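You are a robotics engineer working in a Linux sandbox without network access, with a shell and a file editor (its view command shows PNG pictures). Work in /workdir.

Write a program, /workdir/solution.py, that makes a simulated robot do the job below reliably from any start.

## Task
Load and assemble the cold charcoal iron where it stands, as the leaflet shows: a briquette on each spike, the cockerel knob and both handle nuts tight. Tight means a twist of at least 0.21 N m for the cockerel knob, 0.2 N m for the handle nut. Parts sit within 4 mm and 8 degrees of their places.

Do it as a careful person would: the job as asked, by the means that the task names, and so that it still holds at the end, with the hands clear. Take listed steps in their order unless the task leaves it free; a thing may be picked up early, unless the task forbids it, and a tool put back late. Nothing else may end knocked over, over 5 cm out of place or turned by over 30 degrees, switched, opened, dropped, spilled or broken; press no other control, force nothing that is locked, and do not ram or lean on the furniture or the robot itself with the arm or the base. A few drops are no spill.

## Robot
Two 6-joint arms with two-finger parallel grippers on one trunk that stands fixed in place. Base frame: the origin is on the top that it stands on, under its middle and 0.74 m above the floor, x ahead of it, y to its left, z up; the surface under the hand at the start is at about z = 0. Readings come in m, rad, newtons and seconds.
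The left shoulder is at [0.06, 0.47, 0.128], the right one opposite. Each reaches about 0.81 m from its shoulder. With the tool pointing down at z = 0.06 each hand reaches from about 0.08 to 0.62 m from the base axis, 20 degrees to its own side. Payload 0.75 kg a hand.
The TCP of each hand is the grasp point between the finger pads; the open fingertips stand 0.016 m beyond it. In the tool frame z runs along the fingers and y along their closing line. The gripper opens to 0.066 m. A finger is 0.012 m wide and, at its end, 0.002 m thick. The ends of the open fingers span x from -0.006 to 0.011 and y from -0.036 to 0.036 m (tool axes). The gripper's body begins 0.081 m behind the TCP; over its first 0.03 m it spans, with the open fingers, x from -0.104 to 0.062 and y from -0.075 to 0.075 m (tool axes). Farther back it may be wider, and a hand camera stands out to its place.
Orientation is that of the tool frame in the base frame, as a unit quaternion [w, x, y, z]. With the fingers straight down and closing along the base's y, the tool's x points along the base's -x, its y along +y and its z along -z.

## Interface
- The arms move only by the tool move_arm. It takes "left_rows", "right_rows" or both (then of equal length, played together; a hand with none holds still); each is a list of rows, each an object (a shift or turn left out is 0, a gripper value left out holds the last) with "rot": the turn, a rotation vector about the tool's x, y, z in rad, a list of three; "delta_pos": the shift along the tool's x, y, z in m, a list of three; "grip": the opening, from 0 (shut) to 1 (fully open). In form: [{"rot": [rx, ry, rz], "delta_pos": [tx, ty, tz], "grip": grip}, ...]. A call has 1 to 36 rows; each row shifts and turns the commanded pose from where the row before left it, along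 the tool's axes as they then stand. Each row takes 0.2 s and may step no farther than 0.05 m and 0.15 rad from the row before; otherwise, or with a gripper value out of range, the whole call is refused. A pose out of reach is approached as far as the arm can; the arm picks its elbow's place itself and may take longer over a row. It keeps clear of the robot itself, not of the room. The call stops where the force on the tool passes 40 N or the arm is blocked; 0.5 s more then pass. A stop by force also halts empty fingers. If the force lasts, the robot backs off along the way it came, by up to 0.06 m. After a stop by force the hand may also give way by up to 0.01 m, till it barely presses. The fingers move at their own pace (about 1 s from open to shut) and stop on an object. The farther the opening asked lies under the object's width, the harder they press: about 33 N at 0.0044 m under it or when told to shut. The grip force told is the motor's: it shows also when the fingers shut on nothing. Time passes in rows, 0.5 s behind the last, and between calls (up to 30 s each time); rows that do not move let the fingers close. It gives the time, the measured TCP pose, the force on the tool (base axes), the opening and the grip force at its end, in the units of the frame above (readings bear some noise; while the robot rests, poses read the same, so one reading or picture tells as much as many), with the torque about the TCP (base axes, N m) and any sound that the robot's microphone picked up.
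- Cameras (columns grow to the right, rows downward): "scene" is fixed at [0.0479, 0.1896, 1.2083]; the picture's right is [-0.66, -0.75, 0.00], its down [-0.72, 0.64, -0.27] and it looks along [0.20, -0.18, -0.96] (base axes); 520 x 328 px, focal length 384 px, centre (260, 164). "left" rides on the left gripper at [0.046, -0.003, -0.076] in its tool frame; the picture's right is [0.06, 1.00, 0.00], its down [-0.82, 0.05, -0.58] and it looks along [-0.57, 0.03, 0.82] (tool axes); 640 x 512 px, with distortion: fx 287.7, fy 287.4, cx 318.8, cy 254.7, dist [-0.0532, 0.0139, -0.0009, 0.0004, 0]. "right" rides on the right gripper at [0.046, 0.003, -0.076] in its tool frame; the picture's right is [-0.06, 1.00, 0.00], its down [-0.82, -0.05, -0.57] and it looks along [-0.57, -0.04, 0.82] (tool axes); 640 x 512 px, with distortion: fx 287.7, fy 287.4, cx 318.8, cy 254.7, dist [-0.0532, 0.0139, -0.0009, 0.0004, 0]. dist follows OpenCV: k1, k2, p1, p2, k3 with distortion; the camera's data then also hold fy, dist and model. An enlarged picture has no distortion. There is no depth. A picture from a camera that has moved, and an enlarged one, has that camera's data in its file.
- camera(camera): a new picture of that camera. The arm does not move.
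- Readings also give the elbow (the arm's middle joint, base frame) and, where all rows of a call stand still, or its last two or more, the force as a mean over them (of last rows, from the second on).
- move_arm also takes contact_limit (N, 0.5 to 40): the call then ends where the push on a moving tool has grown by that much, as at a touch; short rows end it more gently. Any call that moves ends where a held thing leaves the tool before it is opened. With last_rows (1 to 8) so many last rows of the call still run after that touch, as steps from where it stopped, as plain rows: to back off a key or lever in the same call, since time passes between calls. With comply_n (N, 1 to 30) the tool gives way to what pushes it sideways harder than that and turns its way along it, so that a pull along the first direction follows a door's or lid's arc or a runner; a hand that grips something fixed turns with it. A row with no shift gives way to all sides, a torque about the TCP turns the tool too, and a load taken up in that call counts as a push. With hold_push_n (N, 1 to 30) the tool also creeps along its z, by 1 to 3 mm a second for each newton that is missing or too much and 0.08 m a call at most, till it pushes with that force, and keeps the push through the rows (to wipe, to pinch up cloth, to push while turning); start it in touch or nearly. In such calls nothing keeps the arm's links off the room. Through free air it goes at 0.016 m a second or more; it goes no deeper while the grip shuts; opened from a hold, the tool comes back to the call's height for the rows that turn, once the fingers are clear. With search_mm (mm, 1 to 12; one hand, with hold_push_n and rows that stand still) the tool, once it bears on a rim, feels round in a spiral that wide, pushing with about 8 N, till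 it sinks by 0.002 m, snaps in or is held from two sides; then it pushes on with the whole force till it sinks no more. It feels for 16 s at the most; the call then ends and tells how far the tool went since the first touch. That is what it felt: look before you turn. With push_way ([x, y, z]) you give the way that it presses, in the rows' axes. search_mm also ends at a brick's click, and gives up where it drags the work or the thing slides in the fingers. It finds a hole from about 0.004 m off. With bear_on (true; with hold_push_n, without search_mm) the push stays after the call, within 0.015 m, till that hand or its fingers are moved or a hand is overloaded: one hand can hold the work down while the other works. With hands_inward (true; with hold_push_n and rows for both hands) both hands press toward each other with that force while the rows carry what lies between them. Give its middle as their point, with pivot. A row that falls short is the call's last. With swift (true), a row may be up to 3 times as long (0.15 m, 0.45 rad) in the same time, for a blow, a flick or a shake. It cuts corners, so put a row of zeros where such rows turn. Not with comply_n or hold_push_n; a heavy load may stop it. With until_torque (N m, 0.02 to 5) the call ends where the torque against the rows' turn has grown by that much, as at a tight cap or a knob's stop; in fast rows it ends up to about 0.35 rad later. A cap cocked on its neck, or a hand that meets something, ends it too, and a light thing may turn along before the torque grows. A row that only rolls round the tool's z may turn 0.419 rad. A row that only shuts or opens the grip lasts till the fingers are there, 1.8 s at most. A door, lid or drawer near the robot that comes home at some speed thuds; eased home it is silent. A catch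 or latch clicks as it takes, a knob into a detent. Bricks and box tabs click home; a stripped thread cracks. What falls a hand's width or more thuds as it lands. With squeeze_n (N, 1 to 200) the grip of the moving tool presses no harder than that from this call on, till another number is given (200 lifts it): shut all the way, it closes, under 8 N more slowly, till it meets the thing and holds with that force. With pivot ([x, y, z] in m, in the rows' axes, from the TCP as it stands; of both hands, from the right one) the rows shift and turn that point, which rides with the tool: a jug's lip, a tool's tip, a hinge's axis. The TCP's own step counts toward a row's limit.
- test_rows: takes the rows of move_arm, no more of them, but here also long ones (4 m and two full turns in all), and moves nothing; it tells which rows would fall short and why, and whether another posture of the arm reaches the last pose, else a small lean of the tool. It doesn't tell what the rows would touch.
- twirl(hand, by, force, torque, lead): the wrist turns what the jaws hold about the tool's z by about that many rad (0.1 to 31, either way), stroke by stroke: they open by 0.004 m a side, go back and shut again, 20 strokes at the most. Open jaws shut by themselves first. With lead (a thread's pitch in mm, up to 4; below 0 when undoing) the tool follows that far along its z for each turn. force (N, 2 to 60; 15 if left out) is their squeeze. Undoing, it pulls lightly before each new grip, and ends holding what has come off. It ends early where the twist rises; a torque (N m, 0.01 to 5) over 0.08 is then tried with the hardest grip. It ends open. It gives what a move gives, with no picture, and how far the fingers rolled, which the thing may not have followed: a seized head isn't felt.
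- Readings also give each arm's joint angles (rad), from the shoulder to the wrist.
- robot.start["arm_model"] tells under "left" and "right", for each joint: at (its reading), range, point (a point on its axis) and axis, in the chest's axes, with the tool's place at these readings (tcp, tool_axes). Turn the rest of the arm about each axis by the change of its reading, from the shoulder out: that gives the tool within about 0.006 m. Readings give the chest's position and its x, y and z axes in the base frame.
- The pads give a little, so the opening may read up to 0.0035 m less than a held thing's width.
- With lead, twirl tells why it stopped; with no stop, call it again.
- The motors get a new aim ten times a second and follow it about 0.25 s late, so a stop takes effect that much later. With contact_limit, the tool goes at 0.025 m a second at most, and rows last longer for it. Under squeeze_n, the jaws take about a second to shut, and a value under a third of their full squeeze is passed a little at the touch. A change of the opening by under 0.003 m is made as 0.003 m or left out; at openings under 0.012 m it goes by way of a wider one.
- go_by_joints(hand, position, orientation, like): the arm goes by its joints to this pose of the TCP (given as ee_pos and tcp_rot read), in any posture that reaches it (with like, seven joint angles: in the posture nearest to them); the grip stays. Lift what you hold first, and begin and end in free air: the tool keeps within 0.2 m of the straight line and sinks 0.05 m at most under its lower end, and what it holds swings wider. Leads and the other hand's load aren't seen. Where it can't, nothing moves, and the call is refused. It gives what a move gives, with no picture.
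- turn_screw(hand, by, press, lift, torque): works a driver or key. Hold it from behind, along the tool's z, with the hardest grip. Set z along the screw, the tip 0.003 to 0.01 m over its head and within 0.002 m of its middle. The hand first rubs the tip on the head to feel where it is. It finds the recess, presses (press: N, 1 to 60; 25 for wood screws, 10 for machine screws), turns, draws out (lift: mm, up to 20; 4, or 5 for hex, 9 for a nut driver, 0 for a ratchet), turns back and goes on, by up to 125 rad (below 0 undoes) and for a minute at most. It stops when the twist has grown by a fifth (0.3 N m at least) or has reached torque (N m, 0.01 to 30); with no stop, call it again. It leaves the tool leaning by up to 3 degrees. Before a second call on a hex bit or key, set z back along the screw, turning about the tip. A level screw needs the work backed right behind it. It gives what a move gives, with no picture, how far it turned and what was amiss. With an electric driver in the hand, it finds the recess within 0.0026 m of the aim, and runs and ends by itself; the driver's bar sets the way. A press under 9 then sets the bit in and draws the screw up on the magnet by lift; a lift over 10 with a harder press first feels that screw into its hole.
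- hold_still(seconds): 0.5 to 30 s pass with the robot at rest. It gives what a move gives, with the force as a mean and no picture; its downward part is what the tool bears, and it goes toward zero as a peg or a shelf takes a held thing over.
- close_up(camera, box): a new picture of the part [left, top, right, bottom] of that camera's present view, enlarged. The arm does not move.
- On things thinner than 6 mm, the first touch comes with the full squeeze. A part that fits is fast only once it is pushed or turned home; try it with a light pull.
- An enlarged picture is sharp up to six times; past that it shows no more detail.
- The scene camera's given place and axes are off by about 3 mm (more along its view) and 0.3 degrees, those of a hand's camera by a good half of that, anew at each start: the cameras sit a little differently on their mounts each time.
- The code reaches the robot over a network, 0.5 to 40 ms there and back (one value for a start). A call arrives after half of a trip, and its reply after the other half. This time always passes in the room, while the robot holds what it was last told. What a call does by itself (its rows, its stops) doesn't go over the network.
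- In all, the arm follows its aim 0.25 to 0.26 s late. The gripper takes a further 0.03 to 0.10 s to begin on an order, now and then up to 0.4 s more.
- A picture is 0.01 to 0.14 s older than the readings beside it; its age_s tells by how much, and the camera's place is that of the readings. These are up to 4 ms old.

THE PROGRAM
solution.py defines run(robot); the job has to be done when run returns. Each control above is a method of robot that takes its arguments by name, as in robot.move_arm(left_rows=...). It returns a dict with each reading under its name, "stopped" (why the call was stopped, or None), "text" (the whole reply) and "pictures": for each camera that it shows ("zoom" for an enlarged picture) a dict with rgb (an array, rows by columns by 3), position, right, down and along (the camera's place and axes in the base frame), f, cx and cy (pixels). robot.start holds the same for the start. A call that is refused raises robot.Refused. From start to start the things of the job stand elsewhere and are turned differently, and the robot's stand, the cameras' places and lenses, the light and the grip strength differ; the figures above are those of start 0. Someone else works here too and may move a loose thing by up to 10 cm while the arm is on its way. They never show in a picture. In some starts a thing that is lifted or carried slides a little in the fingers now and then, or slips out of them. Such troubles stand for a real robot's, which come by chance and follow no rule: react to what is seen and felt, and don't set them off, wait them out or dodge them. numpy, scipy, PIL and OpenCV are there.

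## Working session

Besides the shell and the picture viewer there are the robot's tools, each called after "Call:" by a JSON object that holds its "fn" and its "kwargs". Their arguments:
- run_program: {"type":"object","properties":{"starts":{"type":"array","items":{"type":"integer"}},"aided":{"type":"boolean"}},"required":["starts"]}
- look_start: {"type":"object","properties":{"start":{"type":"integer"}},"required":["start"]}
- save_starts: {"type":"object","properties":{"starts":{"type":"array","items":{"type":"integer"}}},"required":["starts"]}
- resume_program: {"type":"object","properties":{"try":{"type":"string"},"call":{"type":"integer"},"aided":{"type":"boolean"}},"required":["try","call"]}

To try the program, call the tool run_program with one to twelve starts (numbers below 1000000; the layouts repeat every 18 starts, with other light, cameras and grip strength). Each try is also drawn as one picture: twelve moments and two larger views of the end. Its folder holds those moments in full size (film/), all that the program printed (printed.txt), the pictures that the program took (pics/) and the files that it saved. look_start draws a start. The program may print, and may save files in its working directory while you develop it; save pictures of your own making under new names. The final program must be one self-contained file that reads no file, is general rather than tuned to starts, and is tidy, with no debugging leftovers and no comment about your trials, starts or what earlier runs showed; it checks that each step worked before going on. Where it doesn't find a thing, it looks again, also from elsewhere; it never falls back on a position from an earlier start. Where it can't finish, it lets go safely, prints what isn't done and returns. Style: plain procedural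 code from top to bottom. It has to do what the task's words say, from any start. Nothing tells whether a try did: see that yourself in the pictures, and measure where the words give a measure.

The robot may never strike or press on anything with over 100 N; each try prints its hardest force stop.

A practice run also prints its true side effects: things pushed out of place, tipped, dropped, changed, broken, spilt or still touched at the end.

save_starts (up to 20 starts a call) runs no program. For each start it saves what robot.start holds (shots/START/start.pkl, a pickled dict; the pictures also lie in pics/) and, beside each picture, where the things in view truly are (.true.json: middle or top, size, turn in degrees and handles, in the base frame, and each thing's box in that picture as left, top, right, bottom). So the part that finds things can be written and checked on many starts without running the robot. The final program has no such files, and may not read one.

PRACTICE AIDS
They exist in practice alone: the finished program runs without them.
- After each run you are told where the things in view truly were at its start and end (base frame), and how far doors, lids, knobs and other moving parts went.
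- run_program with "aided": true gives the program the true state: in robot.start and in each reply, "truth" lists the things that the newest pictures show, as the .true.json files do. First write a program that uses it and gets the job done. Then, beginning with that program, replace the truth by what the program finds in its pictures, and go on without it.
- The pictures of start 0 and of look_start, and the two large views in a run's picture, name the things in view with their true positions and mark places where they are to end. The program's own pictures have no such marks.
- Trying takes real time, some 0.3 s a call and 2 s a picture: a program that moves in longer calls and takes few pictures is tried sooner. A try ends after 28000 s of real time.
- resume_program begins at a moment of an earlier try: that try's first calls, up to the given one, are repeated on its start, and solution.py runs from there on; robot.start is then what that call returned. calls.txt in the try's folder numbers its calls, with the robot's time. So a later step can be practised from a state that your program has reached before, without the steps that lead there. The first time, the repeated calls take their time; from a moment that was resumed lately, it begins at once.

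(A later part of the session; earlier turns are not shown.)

```bash
cd /workdir; ls -la . src dev runs; cat src/10_base.py; cat src/30_arm.py
```

```text
.:
total 40
drwxr-xr-x  9 agent agent 4096 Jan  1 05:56 .
drwxr-xr-x 22 root  root  4096 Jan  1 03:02 ..
drwxr-xr-x  2 agent agent 4096 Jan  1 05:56 dev
drwxr-xr-x  2 agent agent 4096 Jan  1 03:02 pics
drwxr-xr-x 16 agent agent 4096 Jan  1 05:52 runs
drwxr-xr-x 20 agent agent 4096 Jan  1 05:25 shots
-rw-r--r--  1 agent agent 4046 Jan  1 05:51 solution.py
drwxr-xr-x  2 agent agent 4096 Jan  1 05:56 src
drwxr-xr-x  3 agent agent 4096 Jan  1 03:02 start0
drwxr-xr-x  2 agent agent 4096 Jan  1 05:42 tmp

dev:
total 80
drwxr-xr-x 2 agent agent 4096 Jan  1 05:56 .
drwxr-xr-x 9 agent agent 4096 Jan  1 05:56 ..
-rw-r--r-- 1 agent agent  887 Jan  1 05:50 a3.py
-rw-r--r-- 1 agent agent 1170 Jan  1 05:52 a4.py
-rw-r--r-- 1 agent agent 1784 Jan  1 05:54 a5.py
-rw-r--r-- 1 agent agent 2015 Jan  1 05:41 ba.py
-rw-r--r-- 1 agent agent 4375 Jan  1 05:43 ba2.py
-rw-r--r-- 1 agent agent  525 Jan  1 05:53 col.py
-rw-r--r-- 1 agent agent 1636 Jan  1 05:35 e1.py
-rw-r--r-- 1 agent agent  823 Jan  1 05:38 e2.py
-rw-r--r-- 1 agent agent 1324 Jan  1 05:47 e3.py
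-rw-r--r-- 1 agent agent 1080 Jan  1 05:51 e4.py
-rw-r--r-- 1 agent agent 3770 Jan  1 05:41 fit1.py
-rw-r--r-- 1 agent agent 3233 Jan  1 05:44 kin.py
-rw-r--r-- 1 agent agent  954 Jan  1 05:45 kin_core.py
-rw-r--r-- 1 agent agent 2012 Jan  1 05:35 lib0.py
-rw-r--r-- 1 agent agent 1461 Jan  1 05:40 outl.py
-rw-r--r-- 1 agent agent  623 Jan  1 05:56 t_kin.py
-rw-r--r-- 1 agent agent 2854 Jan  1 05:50 u.py

runs:
total 64
drwxr-xr-x 16 agent agent 4096 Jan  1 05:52 .
drwxr-xr-x  9 agent agent 4096 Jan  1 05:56 ..
drwxr-xr-x  3 agent agent 4096 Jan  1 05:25 002_start1
drwxr-xr-x  4 agent agent 4096 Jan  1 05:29 003_start4
drwxr-xr-x  4 agent agent 4096 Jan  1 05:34 004_start0
drwxr-xr-x  4 agent agent 4096 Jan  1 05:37 005_start0
drwxr-xr-x  4 agent agent 4096 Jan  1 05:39 006_start0
drwxr-xr-x  4 agent agent 4096 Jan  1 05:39 006_start15
drwxr-xr-x  4 agent agent 4096 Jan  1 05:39 006_start16
drwxr-xr-x  4 agent agent 4096 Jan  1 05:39 006_start17
drwxr-xr-x  4 agent agent 4096 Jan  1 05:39 006_start6
drwxr-xr-x  4 agent agent 4096 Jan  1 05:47 007_start0
drwxr-xr-x  4 agent agent 4096 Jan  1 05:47 007_start4
drwxr-xr-x  4 agent agent 4096 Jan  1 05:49 008_start0
drwxr-xr-x  4 agent agent 4096 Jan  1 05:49 008_start9
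drwxr-xr-x  4 agent agent 4096 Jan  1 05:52 009_start4

src:
total 20
drwxr-xr-x 2 agent agent 4096 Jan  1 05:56 .
drwxr-xr-x 9 agent agent 4096 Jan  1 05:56 ..
-rw-r--r-- 1 agent agent 2252 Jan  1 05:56 10_base.py
-rw-r--r-- 1 agent agent 7283 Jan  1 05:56 30_arm.py
"""Load and assemble the charcoal iron: grate, briquettes, lid, knob, posts, handle, nuts."""
from types import SimpleNamespace as Record

import cv2
import numpy as np
from scipy import ndimage
from scipy.spatial import ConvexHull
from scipy.spatial.transform import Rotation

MM = 0.001
DEG = np.pi / 180
EX, EY, EZ = np.eye(3)
HANDS = ("right", "left")
S = Record()  # all that the program knows during one run


class Trouble(Exception):
    """A step did not go as planned."""


# ---------------------------------------------------------------- poses

def turn(vector):
    """The rotation matrix of a rotation vector."""
    return cv2.Rodrigues(np.array(vector, float))[0]


def turn_of(matrix):
    """The rotation vector of a rotation matrix."""
    return Rotation.from_matrix(matrix[:3, :3]).as_rotvec()


def pose(place=(0, 0, 0), rotation=np.eye(3)):
    result = np.eye(4)
    result[:3, :3], result[:3, 3] = rotation, place
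    return result


def spin(axis, angle):
    return pose(rotation=turn(axis * angle))


def inverse(frame):
    return pose(-frame[:3, :3].T @ frame[:3, 3], frame[:3, :3].T)


def carry(frame, points):
    return points @ frame[:3, :3].T + frame[:3, 3]


def nudged(frame, change):
    """The pose shifted by change[:3] and turned about its own origin by change[3:]."""
    return pose(frame[:3, 3] + change[:3], turn(change[3:]) @ frame[:3, :3])


def change_to(start, end):
    return np.r_[end[:3, 3] - start[:3, 3], turn_of(end[:3, :3] @ start[:3, :3].T)]


def shifted(frame, shift):
    return pose(frame[:3, 3] + shift, frame[:3, :3])


def norm(vectors):
    return np.linalg.norm(vectors, axis=-1)


def unit(vectors):
    return vectors / (norm(vectors)[..., None] + 1e-12)


def angle_between(one, other):
    return np.arccos(np.clip(unit(one) @ unit(other), -1, 1))


def spread(shift, rotation):
    """The covariance of a pose from its deviations in mm and degrees."""
    return np.diag(np.r_[np.ones(3) * shift * MM, np.ones(3) * rotation * DEG] ** 2)


def tool_pose(place, yaw=0.0, pitch=0.0, roll=0.0):
    """Fingers down; a pitch above 0 swings them towards the hand camera's side."""
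    return pose(place, turn(EZ * yaw) @ np.diag([-1.0, 1, -1]) @ turn(EY * pitch) @ turn(EX * roll))


# ---------------------------------------------------------------- the arms

SIDE = {"right": 1, "left": -1}
UPPER_ARM, UPPER_ARM_LEAN, FOREARM, WRIST_TO_TCP = 0.30585, 0.19595, 0.3, 0.2
JOINT_LOW = np.array([-1.5, -1.6, 0.5, -2.6, 0.3, -2.95])
JOINT_HIGH = np.array([1.9, 1.17, 2.9, 2.6, 2.14, 2.95])
FULL_OPENING = 0.066


def shoulder(hand):
    return np.array([0.06, -0.47 * SIDE[hand], 0.128])


def forward(hand, joints):
    """The tool's pose at these joint angles, for an arm without errors."""
    side = SIDE[hand]
    heading, lean, pitch = turn(EZ * side * joints[0]), joints[1] + UPPER_ARM_LEAN, joints[1] + joints[2]
    wrist = heading @ [UPPER_ARM * np.sin(lean) + FOREARM * np.sin(pitch), 0,
                       UPPER_ARM * np.cos(lean) + FOREARM * np.cos(pitch)]
    axes = heading @ turn(EY * pitch) @ turn(EZ * side * joints[3]) @ turn(EY * joints[4]) @ turn(EZ * side * joints[5])
    return pose(shoulder(hand) + wrist + WRIST_TO_TCP * axes[:, 2], axes)


def backward(hand, tool):
    """The joint angles for a tool pose (elbow up), for an arm without errors."""
    side = SIDE[hand]
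    wrist = tool[:3, 3] - WRIST_TO_TCP * tool[:3, 2] - shoulder(hand)
    heading, reach = np.arctan2(wrist[1], wrist[0]), norm(wrist)
    bend = np.arccos(np.clip((reach ** 2 - UPPER_ARM ** 2 - FOREARM ** 2) / (2 * UPPER_ARM * FOREARM), -1, 1))
    lean = np.arccos(wrist[2] / reach) - np.arctan2(FOREARM * np.sin(bend), UPPER_ARM + FOREARM * np.cos(bend))
    rest = (turn(EZ * heading) @ turn(EY * (lean + bend))).T @ tool[:3, :3]
    return np.array([side * heading, lean - UPPER_ARM_LEAN, bend + UPPER_ARM_LEAN,
                     side * np.arctan2(rest[1, 2], rest[0, 2]), np.arccos(np.clip(rest[2, 2], -1, 1)),
                     side * np.arctan2(rest[2, 1], -rest[2, 0])])


def true_tool(hand, joints, errors=None):
    """Where the tool truly is at these joint readings. The errors are joint offsets, then those
    of the arm's seat, then those of the camera's mount."""
    errors = S.arm[hand].errors if errors is None else errors
    return nudged(pose(shoulder(hand)), errors[6:12]) @ pose(-shoulder(hand)) @ forward(hand, joints + errors[:6])


def joints_for(hand, tool):
    """The joint readings at which the tool truly has this pose."""
    errors = S.arm[hand].errors
    return backward(hand, pose(shoulder(hand)) @ inverse(nudged(pose(shoulder(hand)), errors[6:12])) @ tool) - errors[:6]


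def in_range(joints):
    return bool(np.all(joints > JOINT_LOW) and np.all(joints < JOINT_HIGH))


def tool_now(hand):
    return true_tool(hand, S.arm[hand].joints)


def slack(joints):
    """How far the aim of each joint lies from where it rests: the middle (sag) and the half
    width (friction) of that band."""
    load = 10 * np.sin(joints[1] + UPPER_ARM_LEAN) * UPPER_ARM * 1.93 + 3.7 * np.sin(joints[1] + joints[2]) * 0.6
    return (np.array([0, -4.2 * (load - 3), -4, 0, 0, 0]) * MM,
            np.array([2, 1.9 * max(load, 2.5), 6.5, 2.3, 2.8, 2.3]) * MM)


def read_pose(reply, hand):
    return pose(reply[hand + "_ee_pos"], Rotation.from_quat(np.roll(reply[hand + "_tcp_rot"], -1)).as_matrix())


def take_reading(hand, reply, aim=None, touching=False):
    """Note a reply. Without an aim the robot has chosen its own, near where the tool is."""
    arm = S.arm[hand]
    arm.joints, arm.width = backward(hand, read_pose(reply, hand)), reply[hand + "_width"]
    sag, friction = slack(arm.joints)
    lead = np.zeros(6) if aim is None else aim - arm.joints - sag
    arm.lead = lead if touching else np.clip(lead, -friction, friction)
    return reply


def follow(hand, path, touching=False, grip=None, rest=0, **options):
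    """Drive through a list of joint readings, one row each, with every joint's aim led by its
    friction so that the joints themselves keep to the path."""
    arm = S.arm[hand]
    for first in range(0, len(path), 30):
        joints, lead = arm.joints, arm.lead
        last, rows = forward(hand, joints + slack(joints)[0] + lead), []
        for target in path[first:first + 30]:
            sag, friction = slack(target)
            lead = np.clip(lead + 4 * (target - joints), -friction, friction)
            joints, aim = target, target + sag + lead
            step = inverse(last) @ forward(hand, aim)
            pieces = int(max(norm(step[:3, 3]) / 0.049, norm(turn_of(step)) / 0.149)) + 1
            for piece in range(pieces):
                rows.append({"delta_pos": (turn(-turn_of(step) * piece / pieces) @ step[:3, 3] / pieces).tolist(),
                             "rot": (turn_of(step) / pieces).tolist()})
            last = last @ step
        if grip is not None:
            rows[0]["grip"] = float(np.clip(grip / FULL_OPENING, 0, 1))
        reply = S.robot.move_arm(**{hand + "_rows": rows + [{}] * rest}, **options)
        take_reading(hand, reply, None if reply["stopped"] else aim, touching)
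        if reply["stopped"]:
            break
    return reply


def line(hand, start, end, step):
    """The joint readings along a straight line between two true poses, without the first."""
    change = change_to(start, end)
    count = int(max(norm(change[:3]) / step, norm(change[3:]) / (3 * step))) + 1
    return [joints_for(hand, nudged(start, change * (index + 1) / count)) for index in range(count)]


def sweep(hand, start, end):
    """The joint readings of an even joint move, without the first."""
    change = np.abs(end - start)
    count = int(max(change @ [0.55, 0.55, 0.4, 0.2, 0.2, 0] / 0.05, change[5] / 0.135, change[3:5].max() / 0.1)) + 1
    return [start + (end - start) * (index + 1) / count for index in range(count)]


def move_straight(hand, target, step=0.012, **options):
    return follow(hand, line(hand, tool_now(hand), target, step), **options)


def settle(hand, target, point=(0, 0, 0), tolerance=0.4 * MM, rise=1.5 * MM, tries=8):
    """Bring a point of the tool to where the target pose has it. The heavy joints move in jerks,
    so the last millimetres sideways are left to the waist and the wrist. Gives the miss."""
    arm, point = S.arm[hand], np.array(point, float)
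    for attempt in range(tries + 1):
        tool = tool_now(hand)
        miss, twist = carry(target, point) - carry(tool, point), change_to(tool, target)[3:]
        coarse = abs(miss[2]) > rise or norm(miss[:2]) > 2.5 * MM or norm(twist) > 1.2 * DEG
        if attempt == tries or not coarse and norm(miss[:2]) < tolerance:
            return miss
        if coarse:
            goal = joints_for(hand, target)
        else:
            light = np.eye(6)[[0, 3, 4, 5]]
            moved = [true_tool(hand, arm.joints + 1e-4 * axis) for axis in light]
            effect = np.array([np.r_[(carry(one, point) - carry(tool, point))[:2], 0.02 * change_to(tool, one)[3:]]
                               for one in moved]).T / 1e-4
            goal = arm.joints + np.linalg.lstsq(effect, np.r_[miss[:2], 0, 0, 0.02 * twist[2]], rcond=None)[0] @ light
        follow(hand, [goal])


def set_grip(hand, width, **options):
    arm = S.arm[hand]
    aim = arm.joints + slack(arm.joints)[0] + arm.lead
    reply = S.robot.move_arm(**{hand + "_rows": [{"grip": float(np.clip(width / FULL_OPENING, 0, 1))}]}, **options)
    return take_reading(hand, reply, aim, touching=True)
```

```bash
cd /workdir; cat dev/u.py; cat dev/lib0.py; cat shots/0/pics/*scene*.true.json | head -c 5000
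```

```text
import pickle, numpy as np, cv2
def load(d): return pickle.load(open(f'/workdir/runs/{d}/log.pkl','rb'))
def sheet(ims,name,n=3,s=1.0,labels=None):
    out=[]
    H=max(i.shape[0] for i in ims); W=max(i.shape[1] for i in ims)
    for k,im in enumerate(ims):
        c=np.zeros((H,W,3),np.uint8); c[:im.shape[0],:im.shape[1]]=im[:,:,::-1]
        c=cv2.resize(c,None,fx=s,fy=s,interpolation=cv2.INTER_AREA if s<1 else cv2.INTER_CUBIC)
        cv2.putText(c,str(labels[k] if labels else k),(3,16),0,0.55,(0,0,255),2)
        out.append(c)
    while len(out)%n: out.append(out[0]*0)
    cv2.imwrite(name,np.vstack([np.hstack(out[i:i+n]) for i in range(0,len(out),n)]))
def proj(p,X):
    d=np.asarray(X)-p['position']; z=d@p['along']
    x=d@p['right']/z; y=d@p['down']/z
    if 'dist' in p:
        k1,k2,p1,p2,k3=p['dist']; r2=x*x+y*y; g=1+k1*r2+k2*r2*r2
        x,y=x*g+2*p1*x*y+p2*(r2+2*x*x), y*g+p1*(r2+2*y*y)+2*p2*x*y
    return np.stack([p['cx']+p['f']*x,p['cy']+p.get('fy',p['f'])*y],-1)
def ortho(p,c,yaw,z,hx,hy,res=0.00033,grid=True):
    xs=np.arange(-hx,hx,res); ys=np.arange(hy,-hy,-res)
    X,Y=np.meshgrid(xs,ys); a=np.radians(yaw)
    W=np.stack([c[0]+X*np.cos(a)-Y*np.sin(a),c[1]+X*np.sin(a)+Y*np.cos(a),X*0+z],-1)
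    uv=proj(p,W).astype(np.float32)-0.5
    im=cv2.remap(p['rgb'],uv[...,0],uv[...,1],cv2.INTER_CUBIC)
    if grid:
        o=im.copy()
        for x in range(-int(hx*100),int(hx*100)+1):
            u=int(round((x/100+hx)/res)); cv2.line(o,(u,0),(u,im.shape[0]),(0,255,255),1)
        for y in range(-int(hy*100),int(hy*100)+1):
            v=int(round((hy-y/100)/res)); cv2.line(o,(0,v),(im.shape[1],v),(0,255,255),1)
        im=cv2.addWeighted(im,0.75,o,0.25,0)
        for x in range(-int(hx*100),int(hx*100)+1,2):
            cv2.putText(im,str(x*10),(int(round((x/100+hx)/res))-10,im.shape[0]-3),0,0.35,(255,0,0),1)
        for y in range(-int(hy*100),int(hy*100)+1,2):
            cv2.putText(im,str(y*10),(0,int(round((hy-y/100)/res))+3),0,0.35,(255,0,0),1)
    return im
def plot(series,w=500,h=220,title='',dots=False):
    im=np.full((h,w,3),255,np.uint8)
    xs=np.concatenate([s[0] for s in series]); ys=np.concatenate([s[1] for s in series])
    x0,x1,y0,y1=xs.min(),xs.max()+1e-9,ys.min(),ys.max()+1e-9
    f=lambda x,y:(int(35+(x-x0)/(x1-x0)*(w-40)),int(h-15-(y-y0)/(y1-y0)*(h-35)))
    if y0<0<y1: cv2.line(im,f(x0,0),f(x1,0),(200,200,200))
    for (x,y),c in zip(series,[(255,0,0),(0,0,255),(0,160,0),(0,0,0),(200,0,200),(0,180,180)]*5):
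        pts=[f(a,b) for a,b in zip(x,y)]
        if not dots: cv2.polylines(im,[np.array(pts)],False,c)
        for q in pts: cv2.circle(im,q,1,c,-1)
    for y in (y0,y1): cv2.putText(im,'%.3g'%y,(0,f(x0,y)[1]),0,0.35,(0,0,0))
    for x in (x0,x1): cv2.putText(im,'%.3g'%x,(f(x,y0)[0]-25,h-2),0,0.35,(0,0,0))
    cv2.putText(im,title,(60,12),0,0.4,(0,0,0)); return im
import numpy as np, cv2, pickle, time
from scipy.spatial.transform import Rotation as Rot
np.set_printoptions(precision=4, suppress=True, linewidth=200)
DOWN=np.diag([-1.,1,-1])
def rv(v): return Rot.from_rotvec(v).as_matrix()
def lg(R): return Rot.from_matrix(R).as_rotvec()
def T_(R,p):
    T=np.eye(4); T[:3,:3]=R; T[:3,3]=p; return T
def pose(r,h):
    q=r[h+'_tcp_rot']
    return T_(Rot.from_quat([q[1],q[2],q[3],q[0]]).as_matrix(), r[h+'_ee_pos'])
def tool(p,yaw=0,pitch=0,roll=0):
    return T_(rv([0,0,np.radians(yaw)])@DOWN@rv([0,np.radians(pitch),0])@rv([np.radians(roll),0,0]),p)
class S: pass
G=S()
def init(robot):
    G.robot=robot; G.r=robot.start
    if 'left_ee_pos' not in G.r or 'right_ee_pos' not in G.r: G.r=robot.hold_still(seconds=0.5)
    G.cmd={h:pose(G.r,h) for h in ('left','right')}
    G.last={h:G.r for h in ('left','right')}
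    G.log=[]
def rows_to(A,B,step=0.03,turn=0.12):
    d=B[:3,3]-A[:3,3]; w=lg(A[:3,:3].T@B[:3,:3])
    n=max(1,int(np.ceil(max(np.linalg.norm(d)/step,np.linalg.norm(w)/turn))))
    rows=[]; R=A[:3,:3]
    for i in range(n):
        rows.append({'delta_pos':list(map(float,R.T@d/n)),'rot':list(map(float,w/n))})
        R=R@rv(w/n)
    return rows
def send(h,rows,**k):
    for i in range(0,len(rows),36):
        r=G.robot.move_arm(**{h+'_rows':rows[i:i+36]},**k)
        G.last[h]=r
        if r['stopped']: 
            print('STOP',r['stopped']); break
    return r
def go(h,T,step=0.03,turn=0.12,**k):
    r=send(h,rows_to(G.cmd[h],T,step,turn),**k)
    G.cmd[h]=T.copy() if not r['stopped'] else pose(r,h)
    return r
def grip(h,g,**k):
    return send(h,[{'grip':g}],**k)
def snap(h,tag,box=None,cam=None):
    cam=cam or h
    p=G.robot.camera(camera=cam)['pictures'][cam] if box is None else G.robot.close_up(camera=cam,box=box)['pictures']['zoom']
    G.log.append(dict(tag=tag,hand=h,cam=cam,pic=p,r={k:v for k,v in G.last[h].items() if k!='pictures'},cmd=G.cmd[h].copy()))
    return p
def dump():
    pickle.dump(G.log,open('log.pkl','wb'))
{"time_s": 0.0, "things": [{"name": "fire grate", "centre": [0.255, 0.219, 0.033], "size": [0.159, 0.094, 0.05], "yaw": 61.0, "tilt": 0, "foot_top_z": [0.008, 0.058], "box": [182, 207, 237, 245]}, {"name": "charcoal briquette", "centre": [0.25, -0.225, 0.029], "size": [0.025, 0.028, 0.042], "yaw": -90.0, "tilt": 0, "foot_top_z": [0.008, 0.05], "box": [310, 131, 320, 143]}, {"name": "charcoal briquette", "centre": [0.211, -0.377, 0.029], "size": [0.025, 0.028, 0.042], "yaw": -133.0, "tilt": 0, "foot_top_z": [0.008, 0.05], "box": [351, 110, 361, 123]}, {"name": "charcoal briquette", "centre": [0.128, -0.284, 0.021], "size": [0.025, 0.028, 0.042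], "yaw": -117.0, "tilt": 0, "foot_top_z": [0.0, 0.042], "box": [348, 147, 359, 159]}, {"name": "charcoal briquette", "centre": [0.31, -0.225, 0.029], "size": [0.025, 0.028, 0.042], "yaw": -90.0, "tilt": 0, "foot_top_z": [0.008, 0.05], "box": [297, 118, 307, 130]}, {"name": "charcoal briquette", "centre": [0.298, -0.336, 0.029], "size": [0.025, 0.028, 0.042], "yaw": -107.0, "tilt": 0, "foot_top_z": [0.008, 0.05], "box": [323, 100, 334, 112]}, {"name": "charcoal briquette", "centre": [0.182, -0.267, 0.012], "size": [0.025, 0.028, 0.042], "yaw": 52.0, "tilt": 90, "foot_top_z": [0.0, 0.025], "box": [330, 139, 345, 152]}, {"name": "iron lid", "centre": [0.422, 0.177, 0.056], "size": [0.227, 0.108, 0.095], "yaw": -90.0, "tilt": 0, "foot_top_z": [0.008, 0.103], "box": [148, 157, 214, 216]}, {"name": "handle post", "centre": [0.5, -0.042, 0.036], "size": [0.022, 0.022, 0.055], "yaw": -136.0, "tilt": 0, "foot_top_z": [0.008, 0.063], "box": [218, 111, 226, 124]}, {"name": "handle post", "centre": [0.409, -0.045, 0.036], "size": [0.022, 0.022, 0.055], "yaw": -70.0, "tilt": 0, "foot_top_z": [0.008, 0.063], "box": [237, 131, 245, 143]}, {"name": "wooden handle", "centre": [0.515, -0.385, 0.017], "size": [0.144, 0.028, 0.02], "yaw": -25.0, "tilt": 6, "foot_top_z": [0.0, 0.034], "box": [285, 38, 305, 76]}, {"name": "cockerel knob", "centre": [0.447, -0.095, 0.018], "size": [0.028, 0.026, 0.044], "yaw": 104.0, "tilt": 110, "foot_top_z": [-0.002, 0.038], "box": [238, 116, 252, 127]}, {"name": "handle nut", "centre": [0.435, -0.202, 0.016], "size": [0.026, 0.026, 0.016], "yaw": -15.0, "tilt": 0, "foot_top_z": [0.008, 0.024], "box": [267, 100, 275, 108]}, {"name": "handle nut", "centre": [0.382, -0.303, 0.016], "size": [0.026, 0.026, 0.016], "yaw": -136.0, "tilt": 0, "foot_top_z": [0.008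, 0.024], "box": [300, 92, 308, 101]}, {"name": "teal t-shirt", "centre": [0.389, 0.459, 0.036], "corners": [[0.271, 0.412, 0.012], [0.354, 0.36, 0.006], [0.489, 0.53, 0.008], [0.439, 0.56, 0.008]], "top_z": 0.115, "own_corners": [[0.385, 0.538, 0.005], [0.393, 0.466, 0.005], [0.291, 0.41, 0.005], [0.466, 0.514, 0.005]], "lies_open": 0.21, "neck": [0.366, 0.375, 0.009], "box": [83, 219, 159, 277]}, {"name": "washing tray", "centre": [0.38, 0.462, 0.03], "size": [0.218, 0.29, 0.06], "yaw": -90.0, "tilt": 0, "foot_top_z": [0.0, 0.06], "box": [64, 193, 176, 311]}]}
```

View /workdir/start0/pics/000_scene.png

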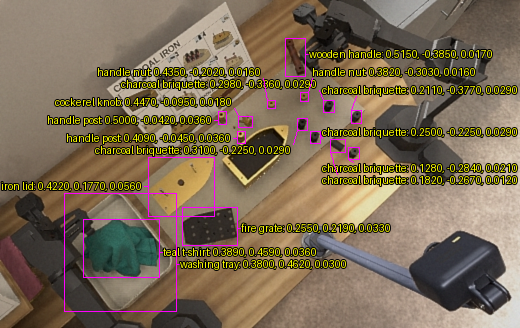

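```bash
cd /workdir; cat dev/a5.py; cat dev/e4.py; cat dev/kin.py; ls tmp; cat runs/009_start4/calls.txt | head -20
```

```text
import sys; sys.path.insert(0,'dev')
from u import *; from kin import *
def grav(h,q):
    T,F=frames(h,q); ms=[(0.8,(F[1][0]+F[2][0])/2,2),(0.32,(F[2][0]+F[3][0])/2,3),(0.41,(F[3][0]+F[4][0])/2,4),(0.8,F[4][0]*0.55+T[:3,3]*0.45,6)]
    return np.array([sum(np.cross(c-F[j][0],[0,0,-9.81*m])@F[j][1] for m,c,n in ms if j<n) for j in range(6)])
for s in (0,9):
  L=load(f'008_start{s}'); S0=pickle.load(open(f'shots/{s}/start.pkl','rb'))
  for h in ('left','right'):
    T0=pose(S0,h)
    Tc=[frames(h,e['qc'][h])[0] for e in L]; q=np.array([ikfix(h,Q(e['r'],h),pose(e['r'],h)) for e in L]); qc=np.array([e['qc'][h] for e in L])
    Ji=[np.linalg.inv(jac(h,a)) for a in q]
    def offs(x):
        D=T_(rv(x[3:]),T0[:3,3]+x[:3]-rv(x[3:])@T0[:3,3])
        return np.array([c-a+J@np.r_[(D@T)[:3,3]-T[:3,3],x[3:]] for c,a,J,T in zip(qc,q,Ji,Tc)])
    o=least_squares(lambda x:np.r_[offs(x)[:,[0,3,5]].ravel(),x*[2,2,2,1,1,1]],np.zeros(6)); U=offs(o.x)*1000
    print(s,h,'init',o.x*1000)
    dq=np.diff(q,axis=0,prepend=q[:1])*1000
    for k in range(3):
        sl=slice(56*k+1,56*k+56); g=grav(h,q[56*k]); line='  g=%s '%np.round(g[[1,2,4]],1)
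        for j in range(6):
            up=U[sl,j][dq[sl,j]>8]; dn=U[sl,j][dq[sl,j]<-8]
            line+='| %5.1f %5.1f ±%.1f'%(dn.mean(),up.mean(),np.sqrt((up.var()+dn.var())/2))
        print(line)
    F=np.array([e['r'][h+'_wrist_force'] for e in L]); M=np.array([e['r'][h+'_wrist_torque'] for e in L])
    t3=np.array([jac(h,a)[:3].T@f for a,f in zip(q,F)]); t6=np.array([jac(h,a)[3:].T@f for a,f in zip(q,M)])
    print('   corr F',[round(np.corrcoef(t3[:,j],U[:,j])[0,1],2) for j in range(6)],'M',[round(np.corrcoef(t6[:,j],U[:,j])[0,1],2) for j in range(6)], 'sum',[round(np.corrcoef((t6+t3)[:,j],U[:,j])[0,1],2) for j in range(6)])
def run(robot):
    init(robot)
    p=robot.start['pictures']['scene']
    def proj(X):
        d=np.array(X)-p['position']
        return p['cx']+p['f']*d@p['right']/(d@p['along']), p['cy']+p['f']*d@p['down']/(d@p['along']), d@p['along']
    def z(X,rad,tag):
        u,v,d=proj(X); r=max(27,rad*p['f']/d)
        u=np.clip(u,r*1.585,519-r*1.585); v=np.clip(v,r,327-r)
        snap('right',tag,box=[int(u-r*1.585),int(v-r),int(u+r*1.585),int(v+r)],cam='scene')
    h='right'
    try:
        go(h,tool([0.3,-0.2,0.3],60))
        A=tool([0.25,0.0,0.3],70,-90); A=A if A[1,2]>0 else tool([0.25,0.0,0.3],70,90)
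        print(A)
        for roll,g in ((0,1),(90,1),(0,0.38)):
            B=A@T_(rv([0,0,np.radians(roll)]),0)
            r=go(h,B); r=grip(h,g); print(r['text'] if 'short' in r['text'] else '')
            T=pose(r,h)
            z(T[:3,3]-0.04*T[:3,2],0.075,roll); z(T[:3,3]-0.1*T[:3,2],0.15,roll)
        go(h,tool([0.35,-0.2,0.2],0))
        for g in (1,0.7,0.4,0.2,0):
            grip(h,g); r=send(h,[{}]); snap(h,'g',box=[110,100,530,436])
    finally: dump()
import sys; sys.path.insert(0,'dev')
from lib0 import *
from scipy.optimize import least_squares
def Rz(a): return rv([0,0,a])
def Ry(a): return rv([0,a,0])
def Rx(a): return rv([a,0,0])
def tr(*p): return T_(np.eye(3),p)
def frames(h,q):
    s=1 if h=='right' else -1
    F=[]
    T=tr(0.06,-0.47*s,0.128)@T_(Rz(s*q[0]),0); F.append((T[:3,3],s*T[:3,2]))
    T=T@T_(Ry(q[1]),0); F.append((T[:3,3],T[:3,1]))
    T=T@tr(0.05955,0,0.3)@T_(Ry(q[2]-np.pi/2),0); F.append((T[:3,3],T[:3,1]))
    T=T@tr(0.2,0,0)@T_(Rx(s*q[3]),0); F.append((T[:3,3],s*T[:3,0]))
    T=T@tr(0.1,0,0)@T_(Ry(q[4]),0); F.append((T[:3,3],T[:3,1]))
    T=T@T_(Rx(s*q[5]),0); F.append((T[:3,3],s*T[:3,0]))
    return T@tr(0.2,0,0)@T_(Ry(np.pi/2),0),F
def Q(r,h): return np.array(r[h+'_joint angles'])[[0,1,3,4,5,6]]
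def jac(h,q):
    T,F=frames(h,q); return np.array([np.r_[np.cross(a,T[:3,3]-p),a] for p,a in F]).T
def ikfix(h,q,T):
    for i in range(6):
        A,_=frames(h,q); e=np.r_[T[:3,3]-A[:3,3],lg(T[:3,:3]@A[:3,:3].T)]
        q=q+np.linalg.solve(jac(h,q),e)
    return q
if __name__=='__main__':
    D=pickle.load(open('tmp/kin0.pkl','rb'))
    for d in D[::4]:
        h=d['hand']; A,_=frames(h,Q(d['r'],h)); T=pose(d['r'],h)
        print(h,(A[:3,3]-T[:3,3])*1000,np.degrees(lg(A[:3,:3]@T[:3,:3].T)), (np.linalg.inv(T)@d['C0'])[:3].ravel())
    D=D[:23]; h='right'
    M=np.mean([np.linalg.inv(pose(d['r'],h))@d['C0'] for d in D],0); u,_,vt=np.linalg.svd(M[:3,:3]); M[:3,:3]=u@vt
    for d in D:
        d['T']=d['C0']@np.linalg.inv(M); d['q']=ikfix(h,Q(d['r'],h),d['T']); d['W']=np.linalg.cholesky(np.linalg.inv(d['cov']+np.diag([1e-4]*3+[3e-4]*3)**2)).T
    def grav(q):
        T,F=frames(h,q); ms=[(0.8,(F[1][0]+F[2][0])/2,2),(0.32,(F[2][0]+F[3][0])/2,3),(0.41,(F[3][0]+F[4][0])/2,4),(0.8,F[4][0]*0.55+T[:3,3]*0.45,6)]
        return np.array([sum(np.cross(c-F[j][0],[0,0,-9.81*m])@F[j][1] for m,c,n in ms if j<n) for j in range(6)])
    for d in D: d['g']=grav(d['q']); d['tau']=jac(h,d['q']).T@np.r_[d['r'][h+'_wrist_force'],d['r'][h+'_wrist_torque']]
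    def se3(x): return T_(rv(x[3:]),x[:3])
    def model(x,d):
        q=d['q']+x['off']+x['grav']*d['g']+x['gain']*d['q']+x['tau']*d['tau']+x['sin']*np.sin(d['q'])+x['cos']*np.cos(d['q'])
        return se3(x['base'])@frames(h,q)[0]@se3(x['mount'])@M
    pri=dict(off=0.1,grav=0.01,gain=0.02,tau=0.01,base=0.01,mount=0.05,sin=0.03,cos=0.03)
    for use in (['off','mount'],['off','mount','base'],['off','mount','grav'],['off','mount','grav','tau'],['off','mount','grav','gain'],['off','mount','grav','sin','cos'],['off','mount','grav','base']):
        def un(v):
            x={k:np.zeros(6) for k in pri}
            for i,k in enumerate(use): x[k]=v[6*i:6*i+6]*pri[k]
            return x
        def err(v):
            x=un(v); o=[]
            for d in D:
                C=model(x,d); o.append(np.r_[C[:3,3]-d['C'][:3,3],lg(C[:3,:3]@d['C'][:3,:3].T)])
            return np.array(o)
        s=least_squares(lambda v:np.r_[np.concatenate([d['W']@e for d,e in zip(D,err(v))]),v],np.zeros(6*len(use)))
        e=err(s.x); print(use,'cost %.0f'%(2*s.cost),'rms',np.sqrt((e[:,:3]**2).mean(0))*1000,np.degrees(np.sqrt((e[:,3:]**2).mean(0))))
        for k in use: print('    ',k,un(s.x)[k])
a.png
b.png
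kin0.pkl
scenes0.png
scenes1.png
tr_005_start0.pkl
1 2.4 s move_arm
2 5.3 s move_arm
3 6.0 s move_arm
4 6.0 s close_up
5 6.0 s close_up
6 9.8 s move_arm
7 10.6 s move_arm
8 10.6 s close_up
9 10.6 s close_up
10 13.9 s move_arm
11 15.2 s move_arm
12 15.2 s close_up
13 15.2 s close_up
14 19.2 s move_arm
15 20.5 s move_arm
16 21.2 s move_arm
17 21.2 s close_up
18 22.3 s move_arm
19 23.1 s move_arm
20 23.1 s close_up
```

```bash
cd /workdir; python dev/a5.py; cat dev/e3.py; cat runs/008_start0/printed.txt | tail -20
```

```text
0 left init [ -0.0811  -0.2342  -0.4317  -0.0849 -15.3208  -0.9917]
  g=[ 6.9  3.7 -0. ] |  -0.1   1.1 ±1.4| -35.8  -7.0 ±2.6|   5.7  13.5 ±4.6|  -0.2   4.6 ±2.6| -17.9 -13.3 ±4.4|  -0.2   1.3 ±3.0
  g=[ 5.   3.5 -0. ] |  -4.1   1.7 ±2.7| -19.4   1.9 ±1.6|  -3.5  12.5 ±3.4|  -1.1   2.7 ±2.3| -19.7 -12.8 ±2.7|  -2.9   3.0 ±2.5
  g=[ 6.5  3.7 -0. ] |  -1.4   2.8 ±0.6| -29.7  -2.7 ±2.8|   5.6  10.8 ±3.7|  -2.2   2.6 ±2.1| -19.5 -11.3 ±3.0|  -2.2   6.4 ±2.2
   corr F [np.float64(-0.21), np.float64(-0.01), np.float64(-0.64), np.float64(-0.3), np.float64(0.3), np.float64(0.18)] M [np.float64(0.29), np.float64(-0.47), np.float64(0.33), np.float64(-0.71), np.float64(-0.57), np.float64(-0.42)] sum [np.float64(-0.17), np.float64(-0.15), np.float64(-0.64), np.float64(-0.59), np.float64(0.23), np.float64(-0.42)]
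0 right init [  0.6246   1.2263  -1.0452   7.4315 -12.833   -3.5478]
  g=[ 6.3  3.7 -0. ] |  -2.2   1.3 ±0.7| -20.6   8.8 ±2.6|  -8.4   4.4 ±5.2|  -1.5   4.3 ±1.4| -20.0  -9.8 ±4.2|  -3.9   5.6 ±1.6
  g=[ 3.   3.5 -0. ] |  -2.4   3.1 ±2.3|  -7.1  11.0 ±2.2|  -1.2  16.9 ±2.6|  -0.6   1.9 ±2.2| -27.0 -20.9 ±2.6|  -1.8   3.0 ±2.7
  g=[ 6.4  3.7 -0. ] |  -1.8   2.2 ±2.2| -27.3  -2.0 ±3.2|   5.7  18.3 ±3.7|  -2.5   1.7 ±2.5| -24.8 -21.8 ±3.5|  -0.7   5.7 ±2.5
   corr F [np.float64(-0.31), np.float64(0.17), np.float64(-0.7), np.float64(-0.31), np.float64(0.4), np.float64(0.1)] M [np.float64(0.3), np.float64(-0.48), np.float64(0.37), np.float64(-0.64), np.float64(-0.46), np.float64(-0.38)] sum [np.float64(-0.27), np.float64(0.06), np.float64(-0.71), np.float64(-0.57), np.float64(0.37), np.float64(-0.38)]
9 left init [ -0.5864   0.0536  -0.0184   0.4072 -14.9042  -0.8273]
  g=[ 6.9  3.7 -0. ] |  -1.6   3.1 ±1.2| -34.2  -7.2 ±2.5|   3.5  16.3 ±3.1|  -0.4   4.4 ±2.7| -16.9 -15.2 ±2.8|  -4.1   3.6 ±2.7
  g=[ 5.   3.5 -0. ] |  -2.3   4.3 ±1.9| -20.5   2.1 ±1.5|  -4.4  13.1 ±2.5|  -2.4   6.0 ±1.8| -16.3 -13.0 ±2.9|   0.6   2.4 ±2.6
  g=[ 6.5  3.7 -0. ] |  -0.3   2.7 ±0.9| -33.6  -3.3 ±1.4|   3.8  15.8 ±2.1|  -1.7   2.7 ±2.2| -20.6 -13.0 ±3.5|  -2.9   2.1 ±2.1
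   corr F [np.float64(-0.38), np.float64(0.12), np.float64(-0.76), np.float64(-0.27), np.float64(0.23), np.float64(0.07)] M [np.float64(0.46), np.float64(-0.41), np.float64(0.32), np.float64(-0.74), np.float64(-0.48), np.float64(-0.44)] sum [np.float64(-0.32), np.float64(0.04), np.float64(-0.76), np.float64(-0.65), np.float64(0.19), np.float64(-0.44)]
9 right init [  0.3291   1.7947   0.4913   1.3827 -14.1758   1.2405]
  g=[ 6.4  3.6 -0. ] |  -3.2   1.4 ±1.5| -24.9  -0.5 ±1.0|  -5.9   4.9 ±2.1|  -1.7   3.7 ±1.8| -15.5 -10.0 ±3.7|  -4.3   0.7 ±2.6
  g=[ 2.9  3.5 -0. ] |  -1.7   3.2 ±3.1|  -7.5   6.4 ±2.3|  -1.3  11.7 ±3.7|  -3.2   4.3 ±1.4| -22.7 -16.3 ±3.3|  -3.0  -0.4 ±3.3
  g=[ 6.4  3.7 -0. ] |  -1.7   1.5 ±1.9| -27.0  -0.3 ±1.1|   0.9   9.6 ±4.2|  -2.7   3.9 ±2.1| -18.6 -14.0 ±5.3|  -2.7   2.5 ±1.3
   corr F [np.float64(-0.32), np.float64(-0.06), np.float64(-0.66), np.float64(-0.35), np.float64(0.38), np.float64(-0.07)] M [np.float64(0.22), np.float64(-0.36), np.float64(0.33), np.float64(-0.73), np.float64(-0.53), np.float64(-0.16)] sum [np.float64(-0.3), np.float64(-0.22), np.float64(-0.67), np.float64(-0.64), np.float64(0.31), np.float64(-0.16)]
def run(robot):
    init(robot)
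    rng=np.random.default_rng(0)
    H=('left','right'); qc={h:ikfix(h,Q(G.r,h),G.cmd[h]) for h in H}
    log=[]
    def goq(qs,n=None,hold=0):
        rows={}
        n=n or int(np.ceil(max(np.abs(qs[h]-qc[h]).max() for h in H)/0.05))
        for h in H:
            rows[h]=[]
            for i in range(n):
                B=frames(h,qc[h]+(qs[h]-qc[h])*(i+1)/n)[0]; rows[h]+=rows_to(G.cmd[h],B,1,1); G.cmd[h]=B
            rows[h]+=[{}]*hold
        r=robot.move_arm(left_rows=rows['left'],right_rows=rows['right'])
        if r['stopped'] or 'short' in r['text']: print(r['text'])
        for h in H: qc[h]=qs[h].copy()
        log.append(dict(qc={h:qc[h].copy() for h in H},r=r)); pickle.dump(log,open("log.pkl","wb"))
    for pl,pr in [([0.33,0.08,0.17],[0.33,-0.12,0.17]),([0.3,0.2,0.15],[0.25,-0.3,0.15]),([0.42,0.2,0.18],[0.48,-0.33,0.17])]:
        q0={h:ikfix(h,qc[h],tool(p,y)) for h,p,y in zip(H,(pl,pr),(-30,30))}
        goq(q0)
        goq(q0,1)
        seq=list(np.arange(1,13)*0.002)+list(0.024-np.arange(1,25)*0.002)
        for s in seq: goq({h:q0[h]+s*np.array([1,-1,1,1,-1,1]) for h in H},1)
        for k in range(12):
            goq({h:q0[h]+rng.uniform(-0.04,0.04,6) for h in H},[2,3,6][k%3])
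            if k%2: goq(qc,1)
    pickle.dump(log,open('log.pkl','wb'))
```

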